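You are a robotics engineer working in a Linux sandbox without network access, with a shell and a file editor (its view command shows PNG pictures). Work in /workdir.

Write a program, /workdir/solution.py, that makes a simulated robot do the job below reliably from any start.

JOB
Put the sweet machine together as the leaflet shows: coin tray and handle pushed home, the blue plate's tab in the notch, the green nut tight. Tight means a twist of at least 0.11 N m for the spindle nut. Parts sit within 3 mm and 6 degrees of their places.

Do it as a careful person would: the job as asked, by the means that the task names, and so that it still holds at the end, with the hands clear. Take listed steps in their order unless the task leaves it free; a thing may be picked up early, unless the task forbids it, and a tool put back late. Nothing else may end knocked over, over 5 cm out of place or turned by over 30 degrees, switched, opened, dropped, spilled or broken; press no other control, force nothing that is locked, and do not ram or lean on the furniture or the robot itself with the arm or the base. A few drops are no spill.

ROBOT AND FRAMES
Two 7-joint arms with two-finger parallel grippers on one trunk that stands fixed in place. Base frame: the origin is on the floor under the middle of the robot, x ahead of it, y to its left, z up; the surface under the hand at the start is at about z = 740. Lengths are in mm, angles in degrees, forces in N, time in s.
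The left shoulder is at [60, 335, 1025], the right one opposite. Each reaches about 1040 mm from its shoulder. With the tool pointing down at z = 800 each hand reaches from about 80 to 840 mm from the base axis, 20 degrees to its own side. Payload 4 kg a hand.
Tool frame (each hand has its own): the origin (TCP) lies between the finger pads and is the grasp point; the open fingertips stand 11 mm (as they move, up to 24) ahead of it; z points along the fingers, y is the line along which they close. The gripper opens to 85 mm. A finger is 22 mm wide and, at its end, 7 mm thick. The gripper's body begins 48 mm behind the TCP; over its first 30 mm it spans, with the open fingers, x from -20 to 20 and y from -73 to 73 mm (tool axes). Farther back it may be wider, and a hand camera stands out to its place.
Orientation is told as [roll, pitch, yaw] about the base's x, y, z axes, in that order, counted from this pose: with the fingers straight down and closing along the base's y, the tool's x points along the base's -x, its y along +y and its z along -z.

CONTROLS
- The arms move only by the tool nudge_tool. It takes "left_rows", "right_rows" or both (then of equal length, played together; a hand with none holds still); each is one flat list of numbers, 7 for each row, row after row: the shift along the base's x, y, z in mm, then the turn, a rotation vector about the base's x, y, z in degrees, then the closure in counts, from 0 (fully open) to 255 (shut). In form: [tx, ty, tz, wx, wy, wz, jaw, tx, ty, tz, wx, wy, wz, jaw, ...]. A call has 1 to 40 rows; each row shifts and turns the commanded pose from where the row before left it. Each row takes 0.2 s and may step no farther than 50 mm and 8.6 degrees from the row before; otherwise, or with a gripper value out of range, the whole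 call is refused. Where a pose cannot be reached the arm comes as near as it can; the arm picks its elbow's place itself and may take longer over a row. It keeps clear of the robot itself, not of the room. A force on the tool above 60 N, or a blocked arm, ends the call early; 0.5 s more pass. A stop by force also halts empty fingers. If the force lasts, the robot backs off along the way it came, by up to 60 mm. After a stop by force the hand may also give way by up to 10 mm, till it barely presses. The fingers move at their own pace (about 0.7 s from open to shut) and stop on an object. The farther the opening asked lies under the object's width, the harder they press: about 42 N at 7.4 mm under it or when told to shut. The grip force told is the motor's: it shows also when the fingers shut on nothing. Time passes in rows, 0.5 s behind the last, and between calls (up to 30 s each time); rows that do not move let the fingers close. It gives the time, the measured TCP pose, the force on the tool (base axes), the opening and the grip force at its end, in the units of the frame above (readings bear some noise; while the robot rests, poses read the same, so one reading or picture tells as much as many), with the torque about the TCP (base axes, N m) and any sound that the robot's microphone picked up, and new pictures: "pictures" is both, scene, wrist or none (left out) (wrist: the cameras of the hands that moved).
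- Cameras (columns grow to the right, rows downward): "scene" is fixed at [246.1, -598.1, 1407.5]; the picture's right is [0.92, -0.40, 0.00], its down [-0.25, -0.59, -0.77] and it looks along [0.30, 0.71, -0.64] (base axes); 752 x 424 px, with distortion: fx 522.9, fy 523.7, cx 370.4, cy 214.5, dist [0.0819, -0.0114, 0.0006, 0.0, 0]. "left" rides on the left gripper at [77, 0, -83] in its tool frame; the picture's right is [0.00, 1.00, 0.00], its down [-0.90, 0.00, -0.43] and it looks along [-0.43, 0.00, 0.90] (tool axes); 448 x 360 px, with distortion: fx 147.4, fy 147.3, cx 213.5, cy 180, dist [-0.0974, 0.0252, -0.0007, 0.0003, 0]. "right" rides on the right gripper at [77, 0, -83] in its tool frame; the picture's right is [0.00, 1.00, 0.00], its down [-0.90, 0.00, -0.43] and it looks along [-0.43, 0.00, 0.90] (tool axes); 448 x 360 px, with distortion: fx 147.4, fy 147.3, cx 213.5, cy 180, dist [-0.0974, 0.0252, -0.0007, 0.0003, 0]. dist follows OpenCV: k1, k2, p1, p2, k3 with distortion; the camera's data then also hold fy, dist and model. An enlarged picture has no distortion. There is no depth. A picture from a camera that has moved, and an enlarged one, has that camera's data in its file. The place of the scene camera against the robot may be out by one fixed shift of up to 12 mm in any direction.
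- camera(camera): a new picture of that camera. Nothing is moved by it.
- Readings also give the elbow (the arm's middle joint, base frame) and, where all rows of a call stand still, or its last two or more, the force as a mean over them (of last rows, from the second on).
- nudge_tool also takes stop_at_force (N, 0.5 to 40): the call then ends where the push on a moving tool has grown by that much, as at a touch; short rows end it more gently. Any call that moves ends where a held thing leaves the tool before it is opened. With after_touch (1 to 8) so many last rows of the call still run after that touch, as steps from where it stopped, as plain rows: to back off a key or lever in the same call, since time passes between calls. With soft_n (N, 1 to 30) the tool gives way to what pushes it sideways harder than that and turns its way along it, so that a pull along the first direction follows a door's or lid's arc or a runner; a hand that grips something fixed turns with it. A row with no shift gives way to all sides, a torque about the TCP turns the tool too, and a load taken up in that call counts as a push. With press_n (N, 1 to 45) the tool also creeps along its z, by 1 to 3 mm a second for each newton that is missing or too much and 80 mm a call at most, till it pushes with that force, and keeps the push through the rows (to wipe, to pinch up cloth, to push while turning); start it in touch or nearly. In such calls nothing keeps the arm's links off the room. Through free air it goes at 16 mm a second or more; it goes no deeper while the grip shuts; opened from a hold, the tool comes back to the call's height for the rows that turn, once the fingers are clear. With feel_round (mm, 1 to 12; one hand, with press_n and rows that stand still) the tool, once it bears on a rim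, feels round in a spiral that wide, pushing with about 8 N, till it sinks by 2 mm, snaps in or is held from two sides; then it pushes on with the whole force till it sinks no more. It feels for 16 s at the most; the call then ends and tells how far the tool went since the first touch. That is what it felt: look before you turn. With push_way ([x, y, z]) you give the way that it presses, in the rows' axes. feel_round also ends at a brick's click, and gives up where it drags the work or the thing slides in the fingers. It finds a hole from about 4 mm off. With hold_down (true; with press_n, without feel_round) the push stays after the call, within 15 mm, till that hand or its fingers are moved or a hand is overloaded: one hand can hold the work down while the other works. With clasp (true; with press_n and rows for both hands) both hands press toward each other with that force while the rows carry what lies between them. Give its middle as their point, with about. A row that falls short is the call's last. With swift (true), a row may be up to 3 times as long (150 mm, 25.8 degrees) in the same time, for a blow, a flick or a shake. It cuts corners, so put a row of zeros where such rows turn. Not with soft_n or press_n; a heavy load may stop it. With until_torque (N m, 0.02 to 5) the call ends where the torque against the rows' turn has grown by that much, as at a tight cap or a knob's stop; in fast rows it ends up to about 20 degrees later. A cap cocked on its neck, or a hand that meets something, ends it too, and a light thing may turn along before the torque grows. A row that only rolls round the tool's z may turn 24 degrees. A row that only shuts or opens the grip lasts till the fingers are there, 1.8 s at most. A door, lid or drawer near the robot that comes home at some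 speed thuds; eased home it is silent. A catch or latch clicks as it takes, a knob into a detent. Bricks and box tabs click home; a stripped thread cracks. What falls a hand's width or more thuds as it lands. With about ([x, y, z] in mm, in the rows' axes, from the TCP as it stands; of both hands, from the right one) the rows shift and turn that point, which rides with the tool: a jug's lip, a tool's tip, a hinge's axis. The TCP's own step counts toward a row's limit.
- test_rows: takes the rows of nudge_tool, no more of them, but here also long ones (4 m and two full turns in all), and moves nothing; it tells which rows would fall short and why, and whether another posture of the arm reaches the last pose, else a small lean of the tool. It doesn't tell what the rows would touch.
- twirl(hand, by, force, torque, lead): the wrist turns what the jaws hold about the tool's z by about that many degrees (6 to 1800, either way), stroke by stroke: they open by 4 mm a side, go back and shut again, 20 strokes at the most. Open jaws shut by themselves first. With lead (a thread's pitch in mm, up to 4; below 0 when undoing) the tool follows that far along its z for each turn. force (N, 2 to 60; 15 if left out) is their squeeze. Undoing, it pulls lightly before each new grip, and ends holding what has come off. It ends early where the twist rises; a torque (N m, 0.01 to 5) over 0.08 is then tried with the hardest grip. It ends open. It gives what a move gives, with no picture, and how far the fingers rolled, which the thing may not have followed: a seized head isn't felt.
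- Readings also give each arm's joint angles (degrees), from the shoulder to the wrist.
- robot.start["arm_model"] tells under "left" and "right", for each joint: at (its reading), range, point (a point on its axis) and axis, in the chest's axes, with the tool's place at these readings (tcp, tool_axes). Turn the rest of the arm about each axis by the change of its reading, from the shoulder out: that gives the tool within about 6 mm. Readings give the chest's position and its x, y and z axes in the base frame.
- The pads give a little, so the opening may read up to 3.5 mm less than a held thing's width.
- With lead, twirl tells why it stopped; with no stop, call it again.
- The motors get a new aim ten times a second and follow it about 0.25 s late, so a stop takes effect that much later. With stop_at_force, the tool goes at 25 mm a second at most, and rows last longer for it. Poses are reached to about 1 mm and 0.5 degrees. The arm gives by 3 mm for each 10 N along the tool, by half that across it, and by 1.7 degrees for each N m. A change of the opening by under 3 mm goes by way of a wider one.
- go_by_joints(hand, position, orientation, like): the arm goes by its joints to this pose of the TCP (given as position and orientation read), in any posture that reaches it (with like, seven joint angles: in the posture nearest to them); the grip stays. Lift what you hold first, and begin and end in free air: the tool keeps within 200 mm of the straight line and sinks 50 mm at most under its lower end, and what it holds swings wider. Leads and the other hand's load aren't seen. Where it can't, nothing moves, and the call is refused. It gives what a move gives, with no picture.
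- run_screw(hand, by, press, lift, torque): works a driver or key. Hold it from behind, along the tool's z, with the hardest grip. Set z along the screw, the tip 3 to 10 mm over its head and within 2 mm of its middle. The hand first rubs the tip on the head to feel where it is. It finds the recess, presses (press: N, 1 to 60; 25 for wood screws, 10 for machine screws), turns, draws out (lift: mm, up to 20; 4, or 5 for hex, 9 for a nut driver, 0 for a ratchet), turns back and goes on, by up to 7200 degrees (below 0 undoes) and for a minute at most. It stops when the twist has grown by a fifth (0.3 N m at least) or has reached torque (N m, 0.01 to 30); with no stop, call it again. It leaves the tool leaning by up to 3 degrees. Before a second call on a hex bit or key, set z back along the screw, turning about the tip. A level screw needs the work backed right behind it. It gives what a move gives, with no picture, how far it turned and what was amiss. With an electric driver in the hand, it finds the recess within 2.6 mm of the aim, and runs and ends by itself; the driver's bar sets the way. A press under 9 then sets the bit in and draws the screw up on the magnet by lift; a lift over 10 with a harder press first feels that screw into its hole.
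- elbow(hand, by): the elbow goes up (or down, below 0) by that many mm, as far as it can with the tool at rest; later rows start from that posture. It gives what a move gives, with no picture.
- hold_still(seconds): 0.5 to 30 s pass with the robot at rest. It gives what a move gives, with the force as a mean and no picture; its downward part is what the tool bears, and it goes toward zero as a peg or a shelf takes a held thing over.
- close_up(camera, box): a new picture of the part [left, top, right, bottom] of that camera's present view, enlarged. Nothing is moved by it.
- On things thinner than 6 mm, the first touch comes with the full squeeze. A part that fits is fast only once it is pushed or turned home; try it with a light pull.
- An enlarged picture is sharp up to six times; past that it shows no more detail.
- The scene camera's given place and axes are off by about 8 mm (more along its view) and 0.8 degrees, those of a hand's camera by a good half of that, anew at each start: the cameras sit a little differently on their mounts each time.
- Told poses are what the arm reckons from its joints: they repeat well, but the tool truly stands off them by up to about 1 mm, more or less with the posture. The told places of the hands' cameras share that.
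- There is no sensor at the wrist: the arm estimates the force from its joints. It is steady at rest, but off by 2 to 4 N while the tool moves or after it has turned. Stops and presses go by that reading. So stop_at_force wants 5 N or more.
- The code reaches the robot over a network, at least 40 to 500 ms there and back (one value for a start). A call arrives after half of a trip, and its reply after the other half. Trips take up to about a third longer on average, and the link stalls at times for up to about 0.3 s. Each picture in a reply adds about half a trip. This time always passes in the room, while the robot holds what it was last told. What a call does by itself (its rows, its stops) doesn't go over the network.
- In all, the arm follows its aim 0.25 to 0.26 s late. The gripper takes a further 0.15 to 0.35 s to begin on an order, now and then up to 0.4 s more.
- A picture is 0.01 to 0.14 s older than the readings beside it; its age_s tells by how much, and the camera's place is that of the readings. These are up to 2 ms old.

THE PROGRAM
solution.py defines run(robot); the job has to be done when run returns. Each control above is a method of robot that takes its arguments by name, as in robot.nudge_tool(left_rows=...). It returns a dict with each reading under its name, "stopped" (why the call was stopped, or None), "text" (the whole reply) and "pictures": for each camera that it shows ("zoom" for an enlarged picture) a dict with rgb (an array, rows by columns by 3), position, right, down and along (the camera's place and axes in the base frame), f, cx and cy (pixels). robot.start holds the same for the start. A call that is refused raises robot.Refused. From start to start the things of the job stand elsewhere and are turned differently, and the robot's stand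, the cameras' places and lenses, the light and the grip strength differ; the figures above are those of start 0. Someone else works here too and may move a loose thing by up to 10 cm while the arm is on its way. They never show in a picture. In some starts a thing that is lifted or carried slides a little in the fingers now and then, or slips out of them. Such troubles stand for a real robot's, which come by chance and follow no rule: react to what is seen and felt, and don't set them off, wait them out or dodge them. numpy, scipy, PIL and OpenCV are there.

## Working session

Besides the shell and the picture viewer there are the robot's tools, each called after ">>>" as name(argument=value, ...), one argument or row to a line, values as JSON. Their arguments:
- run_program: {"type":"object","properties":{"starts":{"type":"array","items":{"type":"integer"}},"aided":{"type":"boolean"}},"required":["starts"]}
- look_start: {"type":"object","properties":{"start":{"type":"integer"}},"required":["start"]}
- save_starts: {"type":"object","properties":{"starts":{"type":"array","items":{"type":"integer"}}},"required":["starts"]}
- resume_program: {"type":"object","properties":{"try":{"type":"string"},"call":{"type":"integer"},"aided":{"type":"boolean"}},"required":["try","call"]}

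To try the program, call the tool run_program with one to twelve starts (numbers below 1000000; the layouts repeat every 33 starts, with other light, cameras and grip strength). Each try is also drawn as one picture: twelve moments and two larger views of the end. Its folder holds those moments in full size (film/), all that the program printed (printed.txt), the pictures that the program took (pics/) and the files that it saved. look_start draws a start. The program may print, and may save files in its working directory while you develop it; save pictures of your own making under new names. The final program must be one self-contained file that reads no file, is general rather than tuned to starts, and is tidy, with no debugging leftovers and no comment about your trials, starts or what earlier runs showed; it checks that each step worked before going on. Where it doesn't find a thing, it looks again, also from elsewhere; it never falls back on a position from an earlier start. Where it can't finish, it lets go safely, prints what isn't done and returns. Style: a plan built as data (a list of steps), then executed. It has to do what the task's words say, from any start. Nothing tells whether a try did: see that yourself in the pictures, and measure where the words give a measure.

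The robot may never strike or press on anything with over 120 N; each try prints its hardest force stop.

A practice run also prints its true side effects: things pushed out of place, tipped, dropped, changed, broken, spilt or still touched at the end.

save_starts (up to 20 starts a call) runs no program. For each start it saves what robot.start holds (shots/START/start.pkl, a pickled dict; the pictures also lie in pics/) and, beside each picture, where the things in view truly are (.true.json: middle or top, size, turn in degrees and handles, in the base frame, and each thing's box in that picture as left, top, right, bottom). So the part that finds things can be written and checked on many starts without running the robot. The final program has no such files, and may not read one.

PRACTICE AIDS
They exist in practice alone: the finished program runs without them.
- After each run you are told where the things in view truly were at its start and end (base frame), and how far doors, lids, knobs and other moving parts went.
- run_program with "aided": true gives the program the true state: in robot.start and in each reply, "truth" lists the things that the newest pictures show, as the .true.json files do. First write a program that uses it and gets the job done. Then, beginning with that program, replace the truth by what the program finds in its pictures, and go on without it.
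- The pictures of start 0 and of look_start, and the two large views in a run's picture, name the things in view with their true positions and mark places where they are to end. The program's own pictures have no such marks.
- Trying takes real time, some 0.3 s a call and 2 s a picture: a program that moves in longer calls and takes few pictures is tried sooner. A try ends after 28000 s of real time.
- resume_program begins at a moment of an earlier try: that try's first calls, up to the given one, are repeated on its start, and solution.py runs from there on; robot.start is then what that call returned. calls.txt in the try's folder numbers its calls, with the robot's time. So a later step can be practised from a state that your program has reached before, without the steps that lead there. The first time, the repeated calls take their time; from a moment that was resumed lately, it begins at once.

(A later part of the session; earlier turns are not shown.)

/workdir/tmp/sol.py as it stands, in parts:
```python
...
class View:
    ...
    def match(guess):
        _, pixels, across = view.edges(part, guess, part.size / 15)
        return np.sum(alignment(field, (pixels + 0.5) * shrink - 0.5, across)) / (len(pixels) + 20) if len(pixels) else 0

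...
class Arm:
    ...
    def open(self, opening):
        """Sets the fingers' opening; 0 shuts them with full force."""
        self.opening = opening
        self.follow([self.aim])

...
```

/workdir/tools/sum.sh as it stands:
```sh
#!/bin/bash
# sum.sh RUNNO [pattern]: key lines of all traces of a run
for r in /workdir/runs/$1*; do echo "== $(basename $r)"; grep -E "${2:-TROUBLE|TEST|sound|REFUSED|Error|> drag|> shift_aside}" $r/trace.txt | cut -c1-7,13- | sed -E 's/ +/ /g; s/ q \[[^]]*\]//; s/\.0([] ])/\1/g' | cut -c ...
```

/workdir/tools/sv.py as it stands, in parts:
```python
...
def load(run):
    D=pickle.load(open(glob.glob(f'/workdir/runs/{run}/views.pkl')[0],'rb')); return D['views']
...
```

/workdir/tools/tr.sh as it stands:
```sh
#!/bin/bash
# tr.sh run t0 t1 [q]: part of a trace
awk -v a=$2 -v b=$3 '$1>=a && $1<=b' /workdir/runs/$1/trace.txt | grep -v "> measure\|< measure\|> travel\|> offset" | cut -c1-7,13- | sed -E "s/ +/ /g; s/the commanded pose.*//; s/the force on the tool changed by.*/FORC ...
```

>>> run_program(
  starts=[10,11,12,14,16,17],
  aided=true,
)

```text
start 10: the program ran to its end; ended at 650 s after 382 calls; force stops 0; side effects: none; picture: runs/030_start10/film.png
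truly, at the start (base frame, mm): sweet machine base middle [666.0, 38.0, 813.0], turned -92.0 degrees; coin tray middle [424.0, -175.0, 753.0], turned -104.0 degrees; wing handle middle [536.0, 10.0, 748.0], turned -107.0 degrees; drive gear middle [494.0, 85.0, 749.0], turned 76.0 degrees; pocket wheel middle [509.0, 219.0, 751.0], turned 2.0 degrees; cover plate middle [573.0, -104.0, 747.0], turned 18.0 degrees; sweet machine globe middle [710.0, 196.0, 790.0], turned -75.0 degrees; sweet machine lid middle [727.0, -129.0, 761.0], turned -86.0 degrees; spindle nut middle [467.0, -32.0, 748.0], turned -27.0 degrees; square post middle [590.0, 330.0, 841.0], turned -90.0 degrees; brass thumb nut middle [485.0, 300.0, 748.0], turned 90.0 degrees; brass thumb nut middle [450.0, 360.0, 748.0], turned 90.0 degrees; square post middle [670.0, 330.0, 841.0], turned -90.0 degrees; peg hook middle [517.0, 501.0, 769.0], turned -90.0 degrees; post block middle [630.0, 330.0, 754.0], turned -90.0 degrees; small soy sauce bottle middle [635.0, -310.0, 801.0], turned 3.0 degrees
truly, at the end (base frame, mm): sweet machine base middle [666.0, 37.0, 813.0], turned -92.0 degrees; coin tray middle [643.0, 39.0, 758.0], turned -92.0 degrees; wing handle middle [595.0, 40.0, 792.0], turned -92.0 degrees; drive gear middle [675.0, 38.0, 824.0], turned 68.0 degrees; pocket wheel middle [675.0, 37.0, 844.0], turned 2.0 degrees; cover plate middle [693.0, 36.0, 862.0], turned -95.0 degrees; sweet machine globe middle [674.0, 36.0, 897.0], turned -76.0 degrees; sweet machine lid middle [674.0, 36.0, 960.0], turned -57.0 degrees; spindle nut middle [675.0, 37.0, 878.0], turned -47.0 degrees; peg hook middle [517.0, 501.0, 769.0], turned -90.0 degrees; peg hook middle [517.0, 567.0,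 769.0], turned -90.0 degrees; bottle cap middle [532.0, -450.0, 749.0], turned 90.0 degrees; bottle cap middle [544.0, -510.0, 749.0], turned 90.0 degrees; square post middle [590.0, 330.0, 841.0], turned -90.0 degrees; hook bar middle [422.0, 600.0, 753.0], turned -90.0 degrees; bottle cap middle [544.0, -390.0, 749.0], turned 90.0 degrees
The sweet machine is put together.
t 650.1 real 550 views 99

start 11: the program ran to its end; ended at 1055 s after 605 calls; force stops 0; side effects: none; picture: runs/030_start11/film.png
truly, at the start (base frame, mm): sweet machine base middle [655.0, -2.0, 813.0], turned -87.0 degrees; coin tray middle [486.0, -69.0, 753.0], turned 155.0 degrees; wing handle middle [359.0, -65.0, 748.0], turned -71.0 degrees; drive gear middle [376.0, 99.0, 749.0], turned -113.0 degrees; pocket wheel middle [491.0, 69.0, 751.0], turned -80.0 degrees; cover plate middle [497.0, -228.0, 747.0], turned -104.0 degrees; sweet machine globe middle [670.0, 151.0, 790.0], turned 5.0 degrees; sweet machine lid middle [637.0, -159.0, 761.0], turned 74.0 degrees; spindle nut middle [355.0, -137.0, 748.0], turned -42.0 degrees; square post middle [540.0, 280.0, 841.0], turned -90.0 degrees; square post middle [620.0, 280.0, 841.0], turned -90.0 degrees; brass thumb nut middle [435.0, 250.0, 748.0], turned 90.0 degrees; small soy sauce bottle middle [585.0, -360.0, 801.0], turned 3.0 degrees; brass thumb nut middle [400.0, 310.0, 748.0], turned 90.0 degrees; bottle cap middle [482.0, -380.0, 749.0], turned 90.0 degrees; post block middle [580.0, 280.0, 754.0], turned -90.0 degrees
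truly, at the end (base frame, mm): sweet machine base middle [675.0, 28.0, 813.0], turned -88.0 degrees; coin tray middle [651.0, 29.0, 758.0], turned -88.0 degrees; wing handle middle [604.0, 26.0, 792.0], turned -88.0 degrees; drive gear middle [684.0, 29.0, 824.0], turned -126.0 degrees; pocket wheel middle [684.0, 29.0, 844.0], turned -95.0 degrees; cover plate middle [702.0, 29.0, 862.0], turned -89.0 degrees; sweet machine globe middle [683.0, 28.0, 897.0], turned 3.0 degrees; sweet machine lid middle [683.0, 26.0, 960.0], turned 76.0 degrees; spindle nut middle [684.0, 29.0, 878.0], turned -43.0 degrees; peg hook middle [467.0, 517.0, 769.0], turned -90.0 degrees; peg hook middle [467.0, 451.0, 769.0], turned -90.0 degrees; small cooking oil bottle middle [585.0, -435.0, 801.0], turned -16.0 degrees; bottle cap middle [482.0, -500.0, 749.0], turned 90.0 degrees; peg hook middle [467.0, 583.0, 769.0], turned -90.0 degrees; bottle cap middle [494.0, -440.0, 749.0], turned 90.0 degrees; bottle cap middle [494.0, -560.0, 749.0], turned 90.0 degrees
put the drive gear on the spindle: it found no way there; nothing moved
put the drive gear on the spindle: the drive gear is not firm in the fingers
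put the drive gear on the spindle: the arm fell short
put the drive gear on the spindle: the arm fell short
tighten the nut: the nut does not come tight
tighten the nut: stopped in row 9 (left hand): the force on the tool changed by as much as was asked; the commanded pose now lies on the row's line, as far along as the tool got
The sweet machine is put together.
t 1054.5 real 914 views 165

start 12: the program ran to its end; ended at 655 s after 408 calls; force stops 0; side effects: none; picture: runs/030_start12/film.png
truly, at the start (base frame, mm): sweet machine base middle [691.0, -126.0, 813.0], turned -118.0 degrees; coin tray middle [503.0, -63.0, 753.0], turned 78.0 degrees; wing handle middle [429.0, 25.0, 748.0], turned -103.0 degrees; drive gear middle [417.0, 133.0, 749.0], turned -75.0 degrees; pocket wheel middle [533.0, 72.0, 751.0], turned 40.0 degrees; cover plate middle [467.0, -199.0, 747.0], turned -92.0 degrees; sweet machine globe middle [689.0, 80.0, 790.0], turned -89.0 degrees; sweet machine lid middle [694.0, -303.0, 762.0], turned 85.0 degrees; spindle nut middle [541.0, -160.0, 748.0], turned -41.0 degrees; square post middle [590.0, 230.0, 841.0], turned -90.0 degrees; brass thumb nut middle [485.0, 200.0, 748.0], turned 90.0 degrees; brass thumb nut middle [450.0, 260.0, 748.0], turned 90.0 degrees; small soy sauce bottle middle [635.0, -410.0, 801.0], turned 3.0 degrees; square post middle [670.0, 230.0, 841.0], turned -90.0 degrees; bottle cap middle [532.0, -430.0, 749.0], turned 90.0 degrees; small fish sauce bottle middle [710.0, -410.0, 801.0], turned 10.0 degrees
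truly, at the end (base frame, mm): sweet machine base middle [691.0, -125.0, 813.0], turned -119.0 degrees; coin tray middle [671.0, -113.0, 758.0], turned -118.0 degrees; wing handle middle [629.0, -91.0, 792.0], turned -119.0 degrees; drive gear middle [699.0, -129.0, 824.0], turned -63.0 degrees; pocket wheel middle [698.0, -129.0, 844.0], turned 61.0 degrees; cover plate middle [715.0, -138.0, 862.0], turned -120.0 degrees; sweet machine globe middle [699.0, -130.0, 897.0], turned -86.0 degrees; sweet machine lid middle [700.0, -131.0, 960.0], turned 88.0 degrees; spindle nut middle [699.0, -129.0, 878.0], turned -29.0 degrees; peg hook middle [517.0, 467.0, 769.0], turned -90.0 degrees; peg hook middle [517.0, 533.0, 769.0], turned -90.0 degrees; hook bar middle [422.0, 500.0, 753.0], turned -90.0 degrees; peg hook middle [517.0, 401.0, 769.0], turned -90.0 degrees; hook rest middle [545.0, 500.0, 754.0], turned -90.0 degrees; bottle cap middle [544.0, -490.0, 749.0], turned 90.0 degrees; bottle cap middle [532.0, -430.0, 749.0], turned 90.0 degrees
measure the right camera's mount: the right camera's views of the cover plate disagree
The sweet machine is put together.
t 654.6 real 578 views 115

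start 14: the program ran to its end; ended at 603 s after 357 calls; force stops 0; side effects: none; picture: runs/030_start14/film.png
truly, at the start (base frame, mm): sweet machine base middle [691.0, 79.0, 813.0], turned -75.0 degrees; coin tray middle [438.0, 15.0, 753.0], turned -88.0 degrees; wing handle middle [553.0, 112.0, 748.0], turned -148.0 degrees; drive gear middle [375.0, 190.0, 749.0], turned 158.0 degrees; pocket wheel middle [503.0, 255.0, 751.0], turned 16.0 degrees; cover plate middle [533.0, -97.0, 747.0], turned -111.0 degrees; sweet machine globe middle [651.0, 245.0, 790.0], turned -104.0 degrees; sweet machine lid middle [695.0, -84.0, 761.0], turned -98.0 degrees; spindle nut middle [424.0, -70.0, 748.0], turned -173.0 degrees; square post middle [590.0, 380.0, 841.0], turned -90.0 degrees; square post middle [670.0, 380.0, 841.0], turned -90.0 degrees; brass thumb nut middle [450.0, 410.0, 748.0], turned 90.0 degrees; brass thumb nut middle [485.0, 350.0, 748.0], turned 90.0 degrees; peg hook middle [517.0, 551.0, 769.0], turned -90.0 degrees; post block middle [630.0, 380.0, 754.0], turned -90.0 degrees; peg hook middle [517.0, 617.0, 769.0], turned -90.0 degrees
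truly, at the end (base frame, mm): sweet machine base middle [691.0, 79.0, 813.0], turned -75.0 degrees; coin tray middle [668.0, 73.0, 758.0], turned -75.0 degrees; wing handle middle [622.0, 60.0, 792.0], turned -75.0 degrees; drive gear middle [700.0, 81.0, 824.0], turned 175.0 degrees; pocket wheel middle [700.0, 81.0, 844.0], turned -74.0 degrees; cover plate middle [717.0, 86.0, 862.0], turned -75.0 degrees; sweet machine globe middle [699.0, 81.0, 897.0], turned -89.0 degrees; sweet machine lid middle [700.0, 80.0, 960.0], turned -111.0 degrees; spindle nut middle [699.0, 81.0, 878.0], turned -165.0 degrees; square post middle [590.0, 380.0, 841.0], turned -90.0 degrees; peg hook middle [517.0, 551.0, 769.0], turned -90.0 degrees; bottle cap middle [544.0, -460.0, 749.0], turned 90.0 degrees; brass thumb nut middle [450.0, 410.0, 748.0], turned 90.0 degrees; bottle cap middle [532.0, -400.0, 749.0], turned 90.0 degrees; peg hook middle [517.0, 617.0, 769.0], turned -90.0 degrees; square post middle [670.0, 380.0, 841.0], turned -90.0 degrees
The sweet machine is put together.
t 603.0 real 528 views 98

start 16: the program ran to its end; ended at 768 s after 429 calls; force stops 0; side effects: none; picture: runs/030_start16/film.png
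truly, at the start (base frame, mm): sweet machine base middle [711.0, 26.0, 813.0], turned -102.0 degrees; coin tray middle [574.0, -10.0, 753.0], turned 5.0 degrees; wing handle middle [550.0, 79.0, 748.0], turned 180.0 degrees; drive gear middle [447.0, 67.0, 749.0], turned -35.0 degrees; pocket wheel middle [573.0, 210.0, 751.0], turned 105.0 degrees; cover plate middle [566.0, -161.0, 747.0], turned -11.0 degrees; sweet machine globe middle [743.0, 208.0, 790.0], turned -92.0 degrees; sweet machine lid middle [748.0, -137.0, 761.0], turned -89.0 degrees; spindle nut middle [449.0, -113.0, 748.0], turned -88.0 degrees; square post middle [640.0, 330.0, 841.0], turned -90.0 degrees; brass thumb nut middle [535.0, 300.0, 748.0], turned 90.0 degrees; brass thumb nut middle [500.0, 360.0, 748.0], turned 90.0 degrees; square post middle [720.0, 330.0, 841.0], turned -90.0 degrees; post block middle [680.0, 330.0, 754.0], turned -90.0 degrees; peg hook middle [567.0, 501.0, 769.0], turned -90.0 degrees; bottle cap middle [582.0, -330.0, 749.0], turned 90.0 degrees
truly, at the end (base frame, mm): sweet machine base middle [656.0, 48.0, 813.0], turned -101.0 degrees; coin tray middle [633.0, 51.0, 758.0], turned -101.0 degrees; wing handle middle [587.0, 61.0, 792.0], turned -101.0 degrees; drive gear middle [665.0, 46.0, 824.0], turned -47.0 degrees; pocket wheel middle [665.0, 45.0, 844.0], turned 79.0 degrees; cover plate middle [683.0, 42.0, 862.0], turned -104.0 degrees; sweet machine globe middle [664.0, 46.0, 897.0], turned -104.0 degrees; sweet machine lid middle [664.0, 46.0, 960.0], turned -70.0 degrees; spindle nut middle [665.0, 46.0, 878.0], turned -101.0 degrees; peg hook middle [567.0, 501.0, 769.0], turned -90.0 degrees; peg hook middle [567.0, 567.0, 769.0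], turned -90.0 degrees; hook bar middle [472.0, 600.0, 753.0], turned -90.0 degrees; bottle cap middle [582.0, -450.0, 749.0], turned 90.0 degrees; bottle cap middle [594.0, -510.0, 749.0], turned 90.0 degrees; brass thumb nut middle [500.0, 360.0, 748.0], turned 90.0 degrees; square post middle [640.0, 330.0, 841.0], turned -90.0 degrees
make room in front of the base: the wing handle is not firm in the fingers
The sweet machine is put together.
t 767.8 real 661 views 115

start 17: the program ran to its end; ended at 619 s after 370 calls; force stops 0; side effects: none; picture: runs/030_start17/film.png
truly, at the start (base frame, mm): sweet machine base middle [704.0, 117.0, 813.0], turned -86.0 degrees; coin tray middle [553.0, 65.0, 753.0], turned -85.0 degrees; wing handle middle [588.0, 167.0, 748.0], turned -103.0 degrees; drive gear middle [429.0, 282.0, 749.0], turned 33.0 degrees; pocket wheel middle [549.0, 294.0, 751.0], turned -39.0 degrees; cover plate middle [500.0, -45.0, 747.0], turned -167.0 degrees; sweet machine globe middle [706.0, 298.0, 790.0], turned -100.0 degrees; sweet machine lid middle [705.0, -43.0, 761.0], turned -86.0 degrees; spindle nut middle [494.0, 142.0, 748.0], turned -63.0 degrees; square post middle [590.0, 430.0, 841.0], turned -90.0 degrees; square post middle [670.0, 430.0, 841.0], turned -90.0 degrees; brass thumb nut middle [450.0, 460.0, 748.0], turned 90.0 degrees; brass thumb nut middle [485.0, 400.0, 748.0], turned 90.0 degrees; peg hook middle [517.0, 601.0, 769.0], turned -90.0 degrees; post block middle [630.0, 430.0, 754.0], turned -90.0 degrees; peg hook middle [517.0, 667.0, 769.0], turned -90.0 degrees
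truly, at the end (base frame, mm): sweet machine base middle [704.0, 117.0, 813.0], turned -86.0 degrees; coin tray middle [681.0, 115.0, 758.0], turned -86.0 degrees; wing handle middle [633.0, 112.0, 792.0], turned -86.0 degrees; drive gear middle [713.0, 117.0, 824.0], turned 14.0 degrees; pocket wheel middle [712.0, 118.0, 844.0], turned -86.0 degrees; cover plate middle [731.0, 118.0, 862.0], turned -89.0 degrees; sweet machine globe middle [713.0, 116.0, 897.0], turned -87.0 degrees; sweet machine lid middle [713.0, 116.0, 960.0], turned -80.0 degrees; spindle nut middle [713.0, 117.0, 878.0], turned -41.0 degrees; square post middle [590.0, 430.0, 841.0], turned -90.0 degrees; brass thumb nut middle [450.0, 460.0, 748.0], turned 90.0 degrees; peg hook middle [517.0, 601.0, 769.0], turned -90.0 degrees; brass thumb nut middle [485.0, 400.0, 748.0], turned 90.0 degrees; square post middle [670.0, 430.0, 841.0], turned -90.0 degrees; bottle cap middle [544.0, -410.0, 749.0], turned 90.0 degrees; bottle cap middle [532.0, -350.0, 749.0], turned 90.0 degrees
The sweet machine is put together.
t 619.3 real 526 views 95
```

```bash
cd /workdir/tools && ./sum.sh 030 "TROUBLE|TEST|sound|REFUSED|Error" 230 | head -50; ./sum.sh 030 "VERIFY" 90 | awk '/==/{printf "\n"} {printf "%s; ", $0}' | sed -E 's/[0-9.]+ VERIFY //g' | cut -c1-700
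```

```text
== 030_start10
== 030_start11
 242.8 167 TEST left hand would fall short: row 4, 5, 6, 7, 8, 9, 10, 11, 12, 13, 14, 15, 16, 17, 18, 19 (row 4: joint 7 at its end (1 is at the shoulder); short by 9 mm and 0 degrees; another posture of the arm reaches the last p
 242.8 168 TEST left hand would fall short: row 2, 3, 4, 5, 6, 7, 8, 9, 10, 11, 12, 13, 14, 25, 26, 27 (row 2: joint 7 at its end (1 is at the shoulder); short by 8 mm and 10 degrees; another posture of the arm reaches the last po
 246.9 169 REFUSED go_by_joints it found no way there; nothing moved
 315.3 206 TEST left hand would fall short: row 3, 4, 5, 6, 7, 8, 9, 14, 15, 16, 17, 18, 19 (row 3: joint 6, 7 at its end (1 is at the shoulder); short by 11 mm and 0 degrees; another posture of the arm reaches the last pose)
 315.3 207 TEST left hand would fall short: row 1, 2, 3, 4, 5, 6, 7, 8, 9, 10, 11, 12, 13, 24, 25, 26 (row 1: joint 7 at its end (1 is at the shoulder); short by 10 mm and 6 degrees; another posture of the arm reaches the last pos
 318 208 TROUBLE the drive gear is not firm in the fingers
 370.9 237 TROUBLE the arm fell short
 413.5 262 TROUBLE the arm fell short
 459.7 290 TEST left hand would fall short: row 6, 7, 8, 9, 10, 11, 12, 13, 14, 15, 16, 17, 18, 19 (row 6: joint 7 at its end (1 is at the shoulder); short by 6 mm and 0 degrees; another posture of the arm reaches the last pose)
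 491.4 309 TEST left hand would fall short: row 26, 27 (row 26: joint 7 at its end (1 is at the shoulder); short by 22 mm and 0 degrees; another posture of the arm reaches the last pose)
 858.6 487 TROUBLE the nut does not come tight
 896.1 509 TROUBLE stopped in row 9 (left hand): the force on the tool changed by as much as was asked; the commanded pose now lies on the row's line, as far along as the tool got
 961.4 549 TEST left hand would fall short: row 15, 16 (row 15: joint 7 at its end (1 is at the shoulder); short by 13 mm and 0 degrees; another posture of the arm reaches the last pose)
 995.7 567 TEST left hand would fall short: row 25, 26 (row 25: joint 7 at its end (1 is at the shoulder); short by 16 mm and 4 degrees; another posture of the arm reaches the last pose)
1007.7 575 TEST left hand would fall short: row 12, 13, 14, 15, 16, 17, 18 (row 12: joint 5, 6 at its end (1 is at the shoulder); short by 7 mm and 7 degrees; another posture of the arm reaches the last pose)
1030.3 592 TEST left hand would fall short: row 9, 10, 11, 12, 13, 14, 15, 16, 17, 18 (row 9: joint 5, 6 at its end (1 is at the shoulder); short by 13 mm and 13 degrees; another posture of the arm reaches the last pose)
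1030.3 593 TEST left hand would fall short: row 5, 6, 7, 8, 9, 10 (row 5: joint 5, 7 at its end (1 is at the shoulder); short by 10 mm and 4 degrees; another posture of the arm reaches the last pose)
== 030_start12
 76.4 58 TROUBLE the right camera's views of the cover plate disagree
== 030_start14
== 030_start16
 130.8 86 TROUBLE the wing handle is not firm in the fingers
 299.5 172 TEST left hand would fall short: row 13, 14, 15 (row 13: joint 1 at its end (1 is at the shoulder); short by 4 mm and 0 degrees; another posture of the arm reaches the last pose)
 299.5 173 TEST left hand would fall short: row 17, 18, 19, 20, 21, 22, 23, 24 (row 17: joint 6, 7 at its end (1 is at the shoulder); short by 25 mm and 16 degrees; another posture of the arm reaches the last pose)
== 030_start17

== 030_start10;  200 coin tray [-0.7 -0.1 0] [0.1 -0 -0.1] 0.2;  203.3 coin tray [-0.8 0 0] [0.1 -0 -0] 0.1;  237.4 wing handle [0.1 -0.8 -0] [0.1 0 -0] 0.8;  273.1 drive gear [-0.5 0 -0.4] [-0.8 -0.5 90.3] -0.0;  310.5 pocket wheel [-0.3 0.4 -0.3] [-0.2 -0.1 94.2] -0.1;  349 cover plate [-0.3 0.2 -0] [-2.1 0.8 -0.3] -1.8;  382.6 spindle nut [-0 0 1.1] [-0.4 -0.1 89.8] 1.2;  555.2 spindle nut [0 -0 0.8] [0.2 -0.6 89.7] 0.9;  555.2 cover plate [-0.1 0.1 -2.2] [0.6 -0.1 -2.5] -1.6;  597.8 globe [-0.6 0.1 -2] [-0.5 0.1 89.8] -1.6;  636 lid [-0.3 1.2 -1.4] [0.3 0.6 120.1] -0.8;  640.4 wing handle [-0.1 -0.4 -0] [-0 -0 -0] 0.4; 
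== 030_start11;  187.1 coin tray [-0.9 -0.1 -0] [0.3 -0 -0.2] 0.3;  191 coin tray [-0.8 -0.3 -0] [0.3 -0 -0.2] 0.5;  228.1 wing handle [-0.4 -0.6 -0] [0.2 -0 -0] 0.7;  491.4 drive gear [0.1 -0.3 -0.4] [1.5 -0 90.3] 0.2;  524.8 pocket wheel [-0 0.4 0.5] [-0.2 0.2 90.1] 0.7;  569.1 cover plate [0.2 -0.3 0.8] [-4 -1.8 -0.5] -2.7;  605 spindle nut [-0 0 1.2] [-1.3 -0.8 89.8] 1.5;  944.6 spindle nut [0 -0 1.2] [0.4 -0.3 -0.2] 1.3;  944.6 cover plate [0.1 -0.1 0.1] [-1.1 -0.8 -0.5] -0.8;  995.7 globe [0.6 -0.6 -1.8] [-0.5 -0.4 90] -1.3; 1030.3 lid [0.7 0 -0.1] [-0.8 0.3 89.9] 0.7; 1045.4 wing handle [-0.4 -0.4 -0] [0 -0 0.1] 0.5; 
== 030_start12;  228.8 coin tray [-0.8 -0 0] [0.2 -0 -0.1] 0.2;  231.8 coin tray [-0.8 -0.1 0] [0.1 -0 -0.1] 0.2;  265.2 wing handle [-0.5 -0.9 0] [0.1 -0 -0.1] 1.0;  303 drive gear [-0.1 -0.2 -0.9] [-0.4 -1 120.2] -0.5;  337.9 pocket wheel [-0 -0.7 0.1] [0.2 -0.5 179.4] 0.3;  375.4 cover plate [-0.1 -0.1 1.1] [-2.8 -0.2 -0] -1.4;  407.6 spindle nut [0 -0.1 1] [1.1 -1.1 134.8] 1.3;  570.6 spindle nut [0 0 0.9] [0.7 0.3 135] 1.0;  570.6 cover plate [-0.1 -0 -1] [-1.4 1 -0] -2.1;  610.2 globe [-0.5 -0.1 -2.5] [0.6 -0.5 120.3] -1.8;  641.8 lid [0.1 0.1 -0.1] [-0.5 -0.5 120.1] 0.5;  646.1 wing handle [-0.4 -0.9 0] [0.2 -0 -0.1] 0.9; 
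== 030_start14;  156.5 coin tray [0.3 0.4 -0] [0.2 0 0.3] -0.1;  159.8 coin tray [0.2 0.4 0] [0.1 0 0.3] -0.2;  195.5 wing handle [0.3 0.1 -0] [0.1 0 0.1] -0.1;  235.1 drive gear [0.2 0 0.3] [0.7 0.7 89.5] 0.8;  274.4 pocket wheel [0.4 0.4 1.1] [-0 0.1 1.1] 1.2;  312.8 cover plate [0 0.2 0.8] [-1.3 0.1 0.2] -0.4;  348.8 spindle nut [0 -0 1.8] [1.1 -0.1 89.8] 2.1;  515.9 spindle nut [0 -0 1.5] [0.2 -0.5 90.1] 1.7;  515.9 cover plate [-0.1 0 0.2] [-0.9 -1 -0.1] -0.5;  558.1 globe [-0.2 -0.4 -1.1] [0.3 -0.2 90.3] -0.8;  589.5 lid [0.2 0.9 0.6] [-0.3 0.2 60.3] 1.0;  594 wing handle [0.4 -0.5 -0] [0.2 0 0.1] 0.6; 
== 030_start16;  291.8 coin tray [0.3 -0.3 0] [0 0 0.2] 0.4;  329.6 coin tray [1.1 -0.9 -0] [0.4 0 0.3] 1.2;  364 wing handle [0.4 -0.4 -0] [0.3 0 -0.2] 0.6;  399.6 drive gear [-0.1 0.3 -2.4] [-0.6 0.4 88.8] -2.0;  437.4 pocket wheel [0.4 0.2 -2] [-0.1 0 90.2] -1.9;  477.6 cover plate [0.1 -0.1 -2.2] [-5.1 -2 -0.4] -6.7;  517.6 spindle nut [-0 0 -0.7] [-0.6 -0.2 90.1] -0.6;  668.3 spindle nut [-0 0 -0.8] [-0 -0.1 89.9] -0.8;  668.3 cover plate [-0.1 -0 -1.8] [-2.3 -0.3 -4.5] -3.9;  713.4 globe [-1.5 0.4 -1.5] [0.1 -0.1 90.5] -1.4;  753 lid [0.3 -0.3 -0.4] [-0.3 0.9 120.3] 0.4;  757.7 wing handle [0.1 -1.3 -0] [0.2 0 0.1] 1.4; 
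== 030_start17;  171 coin tray [0.5 -0.6 0] [-0.2 0 0.3] 0.7;  174.4 coin tray [0.5 -0.4 -0] [-0.2 0 0.1] 0.4;  208.6 wing handle [-0.1 -0.9 0] [0.1 -0 0] 1.0;  248.6 drive gear [0.3 -0 1.9] [1.3 1.3 60.2] 2.8;  286 pocket wheel [-0.6 -0.4 0.6] [0 -0.3 -0] 0.8;  326.4 cover plate [0 -0.4 0.5] [-4.8 0.6 -1.2] -3.9;  360.4 spindle nut [-0 0 1.4] [-0.6 0.1 90.3] 1.5;  527.9 spindle nut [0 -0 1] [-0.1 -0.5 90.2] 1.2;  527.9 cover plate [-0.1 0.1 -2.1] [0.8 -0.4 -2.6] -1.4;  571 globe [0.1 0.4 -1.2] [-0.3 -0.1 90.1] -1.0;  605.8 lid [0.3 -0.1 0.4] [-0.3 -0.1 89.9] 0.8;  610.2 wing handle [-0.1 -0.8 -0] [0 -0 -0.1] 0.8; 
```

```bash
cd /workdir/tools && ./tr.sh 030_start11 187 500 q | sed -E "s/ e \[[^]]*\]//; s/ Tz [-0-9.]+//; s/\{[^}]*\}//" | grep -v "FIT" | grep -v " n r " | cut -c1-150 | head -120
```

```text
 187.1 121 . n l 5 [-47.1 -3.2 28.9] -> [494.1 -10.6 844.4] [-0.1 30.1 -176.4] F [2 -1 0] g 85.1 0 q [21 48 -49 104 -98 -60 63] 
 187.1 122 > seating coin tray [632.3 -1.7 745.4] y-86.1 l0.0
 187.1 124 < seating True
 187.1 124 VERIFY coin tray [-0.9 -0.1 -0] [0.3 -0 -0.2] 0.3
 187.1 124 < is_home True
 187.1 124 > make_room
 187.1 124 > loose
 187.1 124 < loose (lid,globe,pocket wheel,cover plate,drive gear,spindle nut,wing handle)
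 187.1 124 > best_stand (lid,globe,pocket wheel,cover plate,drive gear,spindle nut,wing handle)
 187.1 124 < best_stand Stand(0.5 [663.8 0.5 740.4] y-86.1 l0.1 ())
 187.1 124 > keep_home coin tray
 187.1 124 > is_home coin tray
 187.1 124 > face coin tray
 191 126 . n l 4 [0 -0 -0.2] -> [494.2 -10.6 844.6] [-0.1 30.1 -176.4] F [0 0 0] g 85.1 0 q [21 48 -49 104 -98 -60 63] 
 191 127 > seating coin tray [632.3 -1.8 745.3] y-86.1 l0.0
 191 128 < seating True
 191 128 VERIFY coin tray [-0.8 -0.3 -0] [0.3 -0 -0.2] 0.5
 191 128 < is_home True
 191 128 > fit_part wing handle
 191 128 > take wing handle .
 195.4 130 . n l 8 [-144.8 -56.1 -25.3] -> [349.3 -66.9 818.3] [0 17.9 -160.6] F [0 1 2] g 61.9 0 q [34 52 -53 99 -114 -67 46] 
 199 135 . n l 6 [77.3 -12.8 0] -> [426.8 -79.5 818.5] [0 17.8 -148.8] F [0 0 1] g 61.9 0 q [32 57 -50 84 -118 -72 51] 
 200.6 137 . n l 3 [-9.7 -4.9 -21.7] -> [416.9 -84.2 796.9] [0 18.2 -150.6] F [-0 -1 2] g 61.9 0 q [34 58 -49 85 -116 -70 49] 
 203 138 . n l 9 [9.4 5.3 -33.3]  -> [426.5 -78.7 763.5] [0 18.2 -150.6] F [2 0 -0] g 61.9 0 q [33 61 -47 86 -113 -67 48] 
 204.7 139 . n l 1 [0 0 0] -> [426.8 -78.7 764.2] [0 18.3 -150.6] F [0 -0 2] g 44 31 q [33 61 -47 86 -113 -67 47] 
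 204.7 139 > lift
 206.5 140 . n l 5 [0 0 12] -> [426.2 -78.8 775.7] [0.1 18.3 -150.6] F [2 1 -4] g 44 31 q [33 60 -47 86 -114 -68 48] 
 206.5 140 > bring
 209.6 142 . n l 12 [110.8 71.3 77.2] -> [536.6 -6.8 852.3] [0.3 18.1 -176.1] F [1 2 -1] g 44 31 q [12 54 -56 89 -112 -63 88] 
 209.6 144 HELD wing handle [-0.36 -0.57 -1.01] [-0 -0 -0]
 212.2 145 . n l 3 [15.3 0.5 -33] -> [552.6 -6.9 819.6] [0.2 18 -176.6] F [1 1 -1] g 44 30 q [12 57 -54 87 -109 -61 88] 
 213.7 146 . n l 4 [0 0 -12] -> [552.3 -6.4 807.6] [0.2 17.9 -176.6] F [2 0 -2] g 44 30 q [12 58 -53 88 -108 -60 87] 
 213.7 146 > pass_gate ((0,-18,0),(0,0,0))
 214.7 147 . n l 2 [4 0.3 0] -> [556.9 -5.8 807.8] [0.2 18 -176.6] F [1 1 -1] g 44 30 q [12 58 -53 87 -108 -60 88] 
 214.7 148 HELD wing handle [-0.22 -0.58 -0.97] [-0 0 -0]
 216.5 149 . n l 5 [-0.1 -0 0] -> [556.4 -6.5 807.7] [0.2 18 -176.6] F [1 -0 -2] g 44 30 q [12 58 -53 87 -108 -60 88] 
 218.2 150 . n l 5 [-0 -0.9 1.5] -> [556.4 -7.3 809.4] [0.2 18 -176.6] F [3 0 -2] g 44 31 q [12 58 -54 87 -108 -60 88] 
 219.8 151 . n l 5 [6.5 0.3 -0.2] -> [562.7 -6.9 809.1] [0.3 17.9 -176.6] F [0 0 -2] g 44 31 q [12 59 -54 86 -108 -60 89] 
 221.4 152 . n l 5 [13 0.8 0]  -> [574.4 -6.3 809] [0.2 17.9 -176.7] F [-4 0 0] g 44 30 q [12 60 -54 84 -108 -61 91] 
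 221.4 152 < pass_gate True
 221.4 152 > let_go
 222.4 153 . n l 2 [-1.4 -0.1 -0.2] -> [574.3 -6.3 809.1] [0.2 18 -176.6] F [-1 0 1] g 44 30 q [12 60 -54 84 -108 -61 91] 
 222.4 153 > draw_back 62
 223.7 154 . n l 1 [0 0 0] -> [574.4 -6.2 809.1] [0.2 18 -176.6] F [0 -0 0] g 61.9 0 q [12 60 -54 84 -108 -61 91] 
 225.7 155 . n l 7 [-17 -1.1 52.3] -> [556.9 -7.2 861.1] [0.2 17.9 -176.6] F [1 -1 -0] g 61.9 0 q [11 54 -57 84 -113 -65 93] 
 225.7 155 > verify wing handle (0,0,0)
 225.7 155 > is_home wing handle (0,0,0)
 225.7 155 > face wing handle
 228.1 157 . n l 5 [-63 -3.2 -15.9] -> [493.8 -10.8 846.3] [0.3 30.1 -176.3] F [1 -1 -2] g 84.8 0 q [27 44 -38 104 -103 -51 65] 
 228.1 158 > seating wing handle [585 -5.1 785] y-86.1 l0.0
 228.1 159 < seating True
 228.1 159 VERIFY wing handle [-0.4 -0.6 -0] [0.2 -0 -0] 0.7
 228.1 159 < is_home True
 228.1 159 > fit_part drive gear
 228.1 159 > take drive gear .
 234.9 161 . n l 17 [-118.7 114.1 -16] -> [374.9 104.2 829.6] [0 15.2 86.4] F [0 -3 -1] g 40.3 0 q [-23 73 -93 121 -105 -69 175] 
 237.6 163 . n l 3 [0.4 10.7 -21] -> [374.9 115.1 809.4] [0 15.3 86.4] F [0 -2 -0] g 40.3 0 q [-24 74 -91 123 -102 -67 175] 
 239.8 164 . n l 8 [-0.5 -9 -33.8]  -> [374.8 105.4 775.3] [0 15.2 86.4] F [0 1 -1] g 40.3 0 q [-22 78 -87 123 -96 -66 173] 
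 241.2 165 . n l 1 [0 0 0] -> [374.8 105.5 775.5] [0 15.2 86.4] F [-1 2 -0] g 20.4 30 q [-22 78 -87 123 -96 -66 173] 
 241.2 165 > lift
 242.8 166 . n l 5 [0 0 12] -> [374.6 106 787.4] [0 15.2 86.4] F [-1 0 0] g 20.4 31 q [-22 76 -88 123 -98 -66 173] 
 242.8 166 > bring
 242.8 167 TEST left hand would fall short: row 4, 5, 6, 7, 8, 9, 10, 11, 12, 13, 14, 15, 16, 17, 18, 19 (row 4: joint 7 at its end (1 is at the shoul
 242.8 168 TEST left hand would fall short: row 2, 3, 4, 5, 6, 7, 8, 9, 10, 11, 12, 13, 14, 25, 26, 27 (row 2: joint 7 at its end (1 is at the shoulde
 246.9 169 . n l 13 [0 0 283.5] -> [374.2 105.9 1071.5] [-0.1 15.2 86.4] F [-0 -2 -1] g 20.4 30 q [-16 66 -129 96 -122 -106 175] 
 246.9 169 REFUSED go_by_joints it found no way there; nothing moved
 246.9 169 > recover
 246.9 169 > free_hand
 246.9 169 > put_down [387.8 104 740] y-3.6 l0.0
 252.4 171 . n l 23 [12.6 5.1 -254.7] -> [386.5 110.2 815.5] [0 15.2 86.4] F [1 -1 1] g 20.4 30 q [-20 92 -108 120 -96 -92 172] 
 255.5 172 . n l 12 [0 0 -41]  -> [387.1 110.1 775.4] [0 15.2 86.4] F [-2 -0 0] g 20.4 31 q [-20 97 -104 122 -90 -91 173] 
 255.5 172 > let_go
 256.5 173 . n l 2 [-1.1 -0.3 1.1] -> [385.5 109.7 776.5] [0 15.2 86.4] F [-3 1 -1] g 20.4 31 q [-20 96 -105 122 -90 -91 173] 
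 256.5 173 > draw_back 40
 257.7 174 . n l 1 [0 0 0] -> [385.6 109.8 776.5] [0 15.2 86.4] F [-3 0 -0] g 40.3 0 q [-20 96 -105 122 -90 -91 173] 
 259.7 175 . n l 7 [0.9 14.2 53.1] -> [386.4 124.4 829.6] [-0.1 15.2 86.4] F [-0 2 -2] g 40.3 0 q [-22 91 -111 121 -98 -93 173] 
 259.7 176 > face drive gear
 264.7 178 . n l 14 [275.9 -124 112.5] -> [662.8 0.5 941.9] [0 10.1 150.9] F [-4 3 2] g 85.1 0 q [9 74 -98 48 -92 -98 152] 
 264.7 179 > seating drive gear
 264.7 180 < seating False
 264.7 180 > survey
 264.7 180 > loose
 264.7 180 < loose (lid,globe,pocket wheel,cover plate,drive gear,spindle nut)
 277 182 . n l 19 [-193.8 489.7 69] -> [468.6 489.5 1011] [-0.1 0.1 180] F [-2 3 0] g 85.1 0 q [-63 60 -104 88 -120 -104 147] 
 295.1 193 . n l 13 [20 -310 60] -> [488.4 180 1071.1] [-0.1 11.3 180] F [-3 3 1] g 85.1 0 q [-26 44 -98 88 -125 -93 113] 
 295.1 198 > fit_part drive gear
 295.1 198 > take drive gear .
 307.2 200 . n l 16 [-103.9 -72.5 -240.6] -> [384.7 106.8 830] [0 14.9 84.8] F [-3 0 0] g 40.3 0 q [-21 84 -103 119 -101 -84 176] 
 309.9 202 . n l 3 [0.6 10.9 -21] -> [385.1 117.4 809] [0 15 84.9] F [-0 2 -1] g 40.3 0 q [-22 89 -104 121 -97 -86 176] 
 312.3 203 . n l 9 [-0.8 -9 -33.8]  -> [384.9 109.1 775.4] [0 14.9 84.9] F [-3 -1 0] g 40.3 0 q [-21 92 -100 121 -92 -84 175] 
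 313.7 204 . n l 1 [0 0 0] -> [385 109.1 775.6] [0 15 84.9] F [-2 -2 2] g 20.4 31 q [-21 92 -100 121 -92 -84 175] 
 313.7 204 > lift
 315.3 205 . n l 5 [0 0 12] -> [384.4 109.4 787.6] [0 14.9 84.9] F [-1 -0 1] g 20.4 31 q [-21 90 -101 121 -94 -84 175] 
 315.3 205 > bring
 315.3 206 TEST left hand would fall short: row 3, 4, 5, 6, 7, 8, 9, 14, 15, 16, 17, 18, 19 (row 3: joint 6, 7 at its end (1 is at the shoulder); shor
 315.3 207 TEST left hand would fall short: row 1, 2, 3, 4, 5, 6, 7, 8, 9, 10, 11, 12, 13, 24, 25, 26 (row 1: joint 7 at its end (1 is at the shoulder
 318 208 . n l 13 [0 0 283.4] -> [384.3 109.9 899] [-0.1 15.1 84.8] F [-1 -1 1] g 0 22 q [-20 80 -114 115 -108 -92 175] row 7 (left hand): the held th
 318 208 TROUBLE the drive gear is not firm in the fingers
 318 208 > recover
 318 208 > free_hand
 318 208 > draw_back 40
 319.4 209 . n l 1 [0 0 0] -> [384.4 110 898.5] [-0.2 15 84.8] F [-0 -0 1] g 40 0 q [-20 80 -114 115 -108 -92 175] 
 321.4 210 . n l 7 [1.2 14.3 53.1] -> [385.8 124 951.2] [-0.1 15.1 84.8] F [0 -0 2] g 40 0 q [-19 79 -123 111 -112 -101 175] 
 321.4 210 > face drive gear
 325.1 212 . n l 12 [279.6 -125.1 -11.1] -> [665.6 -1.2 940.3] [-0.1 10.1 151] F [0 2 -0] g 85.1 0 q [9 74 -99 47 -91 -98 152] 
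 325.1 213 > seating drive gear
 325.1 214 < seating False
 325.1 214 > survey
 325.1 214 > loose
 325.1 214 < loose (lid,globe,pocket wheel,cover plate,drive gear,spindle nut)
 337.3 216 . n l 19 [-195.1 490.9 69] -> [470.3 489.7 1009.1] [-0.1 0.1 179.9] F [-3 1 2] g 85.1 0 q [-62 60 -104 88 -120 -104 147] 
 354.2 227 . n l 13 [20 -310 60] -> [490.5 179.6 1069.7] [-0.2 11.1 -180] F [-2 3 2] g 85.1 0 q [-26 45 -98 87 -125 -93 113] 
 354.2 232 > fit_part drive gear
 354.2 232 > take drive gear .
 367.2 234 . n l 17 [-111.2 -69.4 -240.6] -> [381.1 111.1 830.7] [0.1 15 79.8] F [0 -1 0] g 40 0 q [-11 104 -126 119 -94 -113 176] 
 369.6 236 . n l 3 [1.7 10.7 -21.1] -> [380.5 117.5 821.1] [0.1 15 80.3] F [-1 -0 2] g 40 0 q [-10 107 -129 120 -92 -117 176] [('left hand out of reac
 370.9 237 . n l 8 [-1.7 -8.9 -33.8]  -> [379.1 115.7 811] [0.4 14.6 80.9] F [-2 0 0] g 40 0 q [-10 108 -128 120 -91 -117 175] [('left hand out of rea
 370.9 237 TROUBLE the arm fell short
 370.9 237 > recover
 370.9 237 > free_hand
```

```bash
cd /workdir/tools && cat > post.py <<'EOF'
import re,sys,glob,numpy as np
for r in sorted(sum([glob.glob(f'/workdir/runs/{a}*/trace.txt') for a in sys.argv[1:]],[])):
    st={'l':(1,1),'r':(1,1)}; last={}; step=''
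    for l in open(r):
        m=re.match(r'\s*([\d.]+)\s+\d+\s+\d+ > (.*)',l)
        if m: step=m.group(2)[:22]
        m=re.match(r'\s*([\d.]+).* \. (\w) ([lr]) .*-> (\[.*?\]) (\[.*?\]).* q \[(.*?)\]',l)
        if m:
            q=np.array(m.group(6).split(),float); s=(int(q[1]>0),int(q[5]>0)); h=m.group(3)
            cur=re.sub(r'\.\d','',m.group(4)+m.group(5))+' q['+m.group(6)+']'
            if s!=st[h]: print(r.split('/')[3].replace('_start','/'),m.group(1),m.group(2),h,s,step,'|',last.get(h),'=>',cur); st[h]=s
            last[h]=cur
EOF
python3 post.py 028 029 030 | cut -c1-230 | head -30; python3 -c "
import pickle;s=pickle.load(open('/workdir/shots/0/start.pkl','rb'));m=s['arm_model']
for side in m:
  print(side)
  for k,v in m[side].items():
    if k=='joints':
      for j in v: print(j)
    else: print(k,v)" | cut -c1-200 | head -24
```

```text
028/0 6.2 n l (0, 1) survey | None => [330 431 1091][0 0 179] q[-21 -3 0 101 -0 82 21]
028/0 22.9 n r (0, 1) survey | [488 -119 1069][0 11 -179] q[14 17 -21 84 13 71 -37] => [328 -430 1089][0 0 -180] q[-19 -4 1 102 0 81 20]
028/0 25.9 n l (1, 1) survey | [330 431 1091][0 0 179] q[-21 -3 0 101 -0 82 21] => [491 180 1071][0 11 -180] q[7 14 -19 88 10 69 -28]
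028/0 33.9 n l (0, 1) calibrate left | [491 180 1071][0 11 -180] q[7 14 -19 88 10 69 -28] => [365 195 1001][-0 20 155] q[2 -6 -19 125 -5 42 7]
028/0 37.6 n l (1, 1) calibrate left | [365 195 1001][-0 20 155] q[2 -6 -19 125 -5 42 7] => [528 175 961][-0 0 70] q[4 31 -23 83 12 68 81]
028/0 53.7 n l (0, 1) calibrate right | [487 85 962][-0 0 -119] q[51 31 34 85 -18 70 -74] => [331 431 1091][-0 0 179] q[30 -6 46 102 4 82 15]
028/0 60.1 n r (1, 1) calibrate right | [351 -249 996][0 19 -163] q[-9 -11 -19 129 -8 42 12] => [489 -155 956][0 0 111] q[7 28 -22 90 11 65 -101]
028/0 88.7 n r (0, 1) survey | [489 -120 1067][0 11 179] q[-2 22 -46 84 24 73 -46] => [329 -430 1087][0 -0 179] q[-47 -3 -24 101 -1 81 22]
028/0 91.7 n l (1, 1) survey | [331 431 1091][-0 0 179] q[30 -6 46 102 4 82 15] => [492 181 1071][-0 11 179] q[46 13 31 89 -4 69 -15]
028/0 123.7 n l (1, 0) fit_part coin tray | [372 32 822][-0 0 179] q[54 34 16 108 -13 40 -30] => [360 -54 823][-0 38 158] q[98 41 41 128 -18 -8 -31]
028/0 155.7 n l (1, 1) fit_part coin tray | [529 -7 827][-0 38 171] q[73 44 37 113 -15 -0 -28] => [448 3 844][-0 30 171] q[80 36 40 118 -15 10 -29]
028/0 198.4 n l (0, 1) fit_part drive gear | [448 3 845][0 29 172] q[80 36 39 118 -12 10 -31] => [329 430 1088][0 0 179] q[67 -19 66 103 18 85 -4]
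028/0 204.0 n r (1, 1) fit_part drive gear | [329 -430 1087][0 -0 179] q[-47 -3 -24 101 -1 81 22] => [383 123 825][0 -0 -121] q[32 54 -44 78 39 63 -24]
028/0 499.6 n r (0, 1) fit_part globe | [616 -18 952][0 -0 -33] q[12 61 -64 44 52 94 96] => [330 -430 1090][0 0 179] q[-75 -3 -51 100 -2 82 25]
028/0 536.1 g l (1, 1) recover | [556 150 1119][-0 0 88] q[170 -44 104 53 45 107 47] => [612 -15 1119][0 10 147] q[33 46 7 25 -6 100 2]
028/0 542.8 n l (0, 1) recover | [617 -18 1040][0 9 147] q[34 44 6 43 -5 83 3] => [330 429 1090][0 0 179] q[6 -4 25 102 2 82 18]
028/0 546.6 n r (1, 1) recover | [330 -430 1090][0 0 179] q[-75 -3 -51 100 -2 82 25] => [491 -120 1070][0 10 179] q[-8 26 -58 82 30 77 -52]
028/0 554.2 n r (0, 1) recover | [491 -120 1070][0 10 179] q[-8 26 -58 82 30 77 -52] => [330 -431 1090][0 0 179] q[-74 -3 -50 100 -2 82 25]
028/0 557.2 n l (1, 1) recover | [330 429 1090][0 0 179] q[6 -4 25 102 2 82 18] => [491 178 1070][0 10 179] q[29 13 10 88 2 69 -20]
028/0 596.3 n l (0, 1) fit_part lid | [558 -14 1000][-0 -0 82] q[31 45 -11 48 9 88 58] => [329 428 1090][0 -0 179] q[-3 -4 16 102 1 82 19]
028/0 601.5 n r (1, 1) fit_part lid | [330 -431 1090][0 0 179] q[-74 -3 -50 100 -2 82 25] => [628 -172 846][0 19 179] q[-2 44 -34 94 52 39 -60]
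028/0 627.9 n r (0, 1) recover | [489 -121 1067][0 10 180] q[-5 23 -51 83 26 75 -48] => [328 -431 1088][0 0 -179] q[-55 -3 -32 101 -2 81 24]
028/0 631.5 n l (1, 1) recover | [329 428 1090][0 -0 179] q[-3 -4 16 102 1 82 19] => [489 178 1070][0 10 179] q[19 13 -3 88 5 69 -23]
028/0 637.6 n l (0, 1) fit_part lid | [489 178 1070][0 10 179] q[19 13 -3 88 5 69 -23] => [329 428 1090][0 -0 179] q[-4 -4 15 102 1 82 19]
028/0 642.8 n r (1, 1) fit_part lid | [328 -431 1088][0 0 -179] q[-55 -3 -32 101 -2 81 24] => [634 -175 843][0 20 179] q[2 42 -26 94 44 35 -53]
028/0 667.6 n r (0, 1) recover | [489 -120 1068][0 10 179] q[2 21 -40 83 21 73 -44] => [329 -430 1087][0 0 179] q[-40 -3 -18 102 -1 81 22]
028/0 670.6 n l (1, 1) recover | [329 428 1090][0 -0 179] q[-4 -4 15 102 1 82 19] => [489 177 1070][-0 10 179] q[19 13 -4 88 6 69 -25]
028/0 676.1 n l (0, 1) fit_part lid | [489 177 1070][-0 10 179] q[19 13 -4 88 6 69 -25] => [328 428 1090][-0 0 179] q[-5 -4 14 102 1 82 20]
028/0 681.3 n r (1, 1) fit_part lid | [329 -430 1087][0 0 179] q[-40 -3 -18 102 -1 81 22] => [637 -174 843][0 19 -179] q[6 41 -19 93 35 33 -46]
028/0 744.5 n r (0, 1) stand_back | [606 -20 1046][0 20 176] q[24 35 -24 64 31 71 -53] => [329 -429 1090][0 0 179] q[-29 -3 -8 101 -0 82 21]
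left
at [-0.51, 9.48, -23.82, 87.23, 3.8, 84.11, 156.63]
range [[-175.0, 175.0], [-126.0, 126.0], [-175.0, 175.0], [2.0, 145.0], [-175.0, 175.0], [-117.0, 117.0], [-175.0, 175.0]]
point [[60.0, 330.0, -128.4], [60.0, 335.4, 0.0], [94.5, 342.1, 207.5], [126.7, 336.5, 415.4], [314.4, 248.3, 394.4], [411.1, 206.2, 383.6], [410.9, 206.0, 216.1]]
axis [[0.0, 0.0, -1.0], [-0.0089, 1.0, 0.0], [0.1646, 0.0015, 0.9864], [0.3902, 0.9183, -0.0665], [0.9128, -0.3953, -0.1028], [0.3973, 0.9177, -0.0005], [-0.0004, -0.0003, -1.0]]
slides [False, False, False, False, False, False, False]
tcp [410.9, 206.0, 74.1]
tool_axes [[-1.0, 0.0007, 0.0004], [0.0007, 1.0, -0.0003], [-0.0004, -0.0003, -1.0]]
right
at [-26.21, 17.21, -63.51, 80.96, 15.38, 91.04, 144.04]
range [[-175.0, 175.0], [-126.0, 126.0], [-175.0, 175.0], [2.0, 145.0], [-175.0, 175.0], [-117.0, 117.0], [-175.0, 175.0]]
point [[60.0, -330.0, -128.4], [57.6, -334.8, 0.0], [110.7, -368.0, 201.0], [162.9, -390.6, 403.6], [328.0, -263.3, 409.4], [413.7, -201.0, 411.5], [413.8, -200.8, 244.0]]
axis [[0.0, 0.0, 1.0], [0.4416, 0.8972, 0.0], [-0.2655, 0.1307, -0.9552], [-0.5701, 0.7777, 0.2649], [-0.8096, -0.5867, -0.0197], [-0.5868, 0.8097, -0.0003], [-0.0014, -0.0006, 1.0]]
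slides [False, False, False, False, False, False, False]
tcp [414.0, -200.7, 102.0]
tool_axes [[-1.0, 0.0004, -0.0014], [0.0004, 1.0, 0.0006], [0.0014, 0.0006, -1.0]]Traceback (most recent call last):
  File "/workdir/tools/post.py", line 11, in <module>
    if s!=st[h]: print(r.split('/')[3].replace('_start','/'),m.group(1),m.group(2),h,s,step,'|',last.get(h),'=>',cur); st[h]=s
                 ~~~~~^^^^^^^^^^^^^^^^^^^^^^^^^^^^^^^^^^^^^^^^^^^^^^^^^^^^^^^^^^^^^^^^^^^^^^^^^^^^^^^^^^^^^^^^^^^^^^^
BrokenPipeError: [Errno 32] Broken pipe
```

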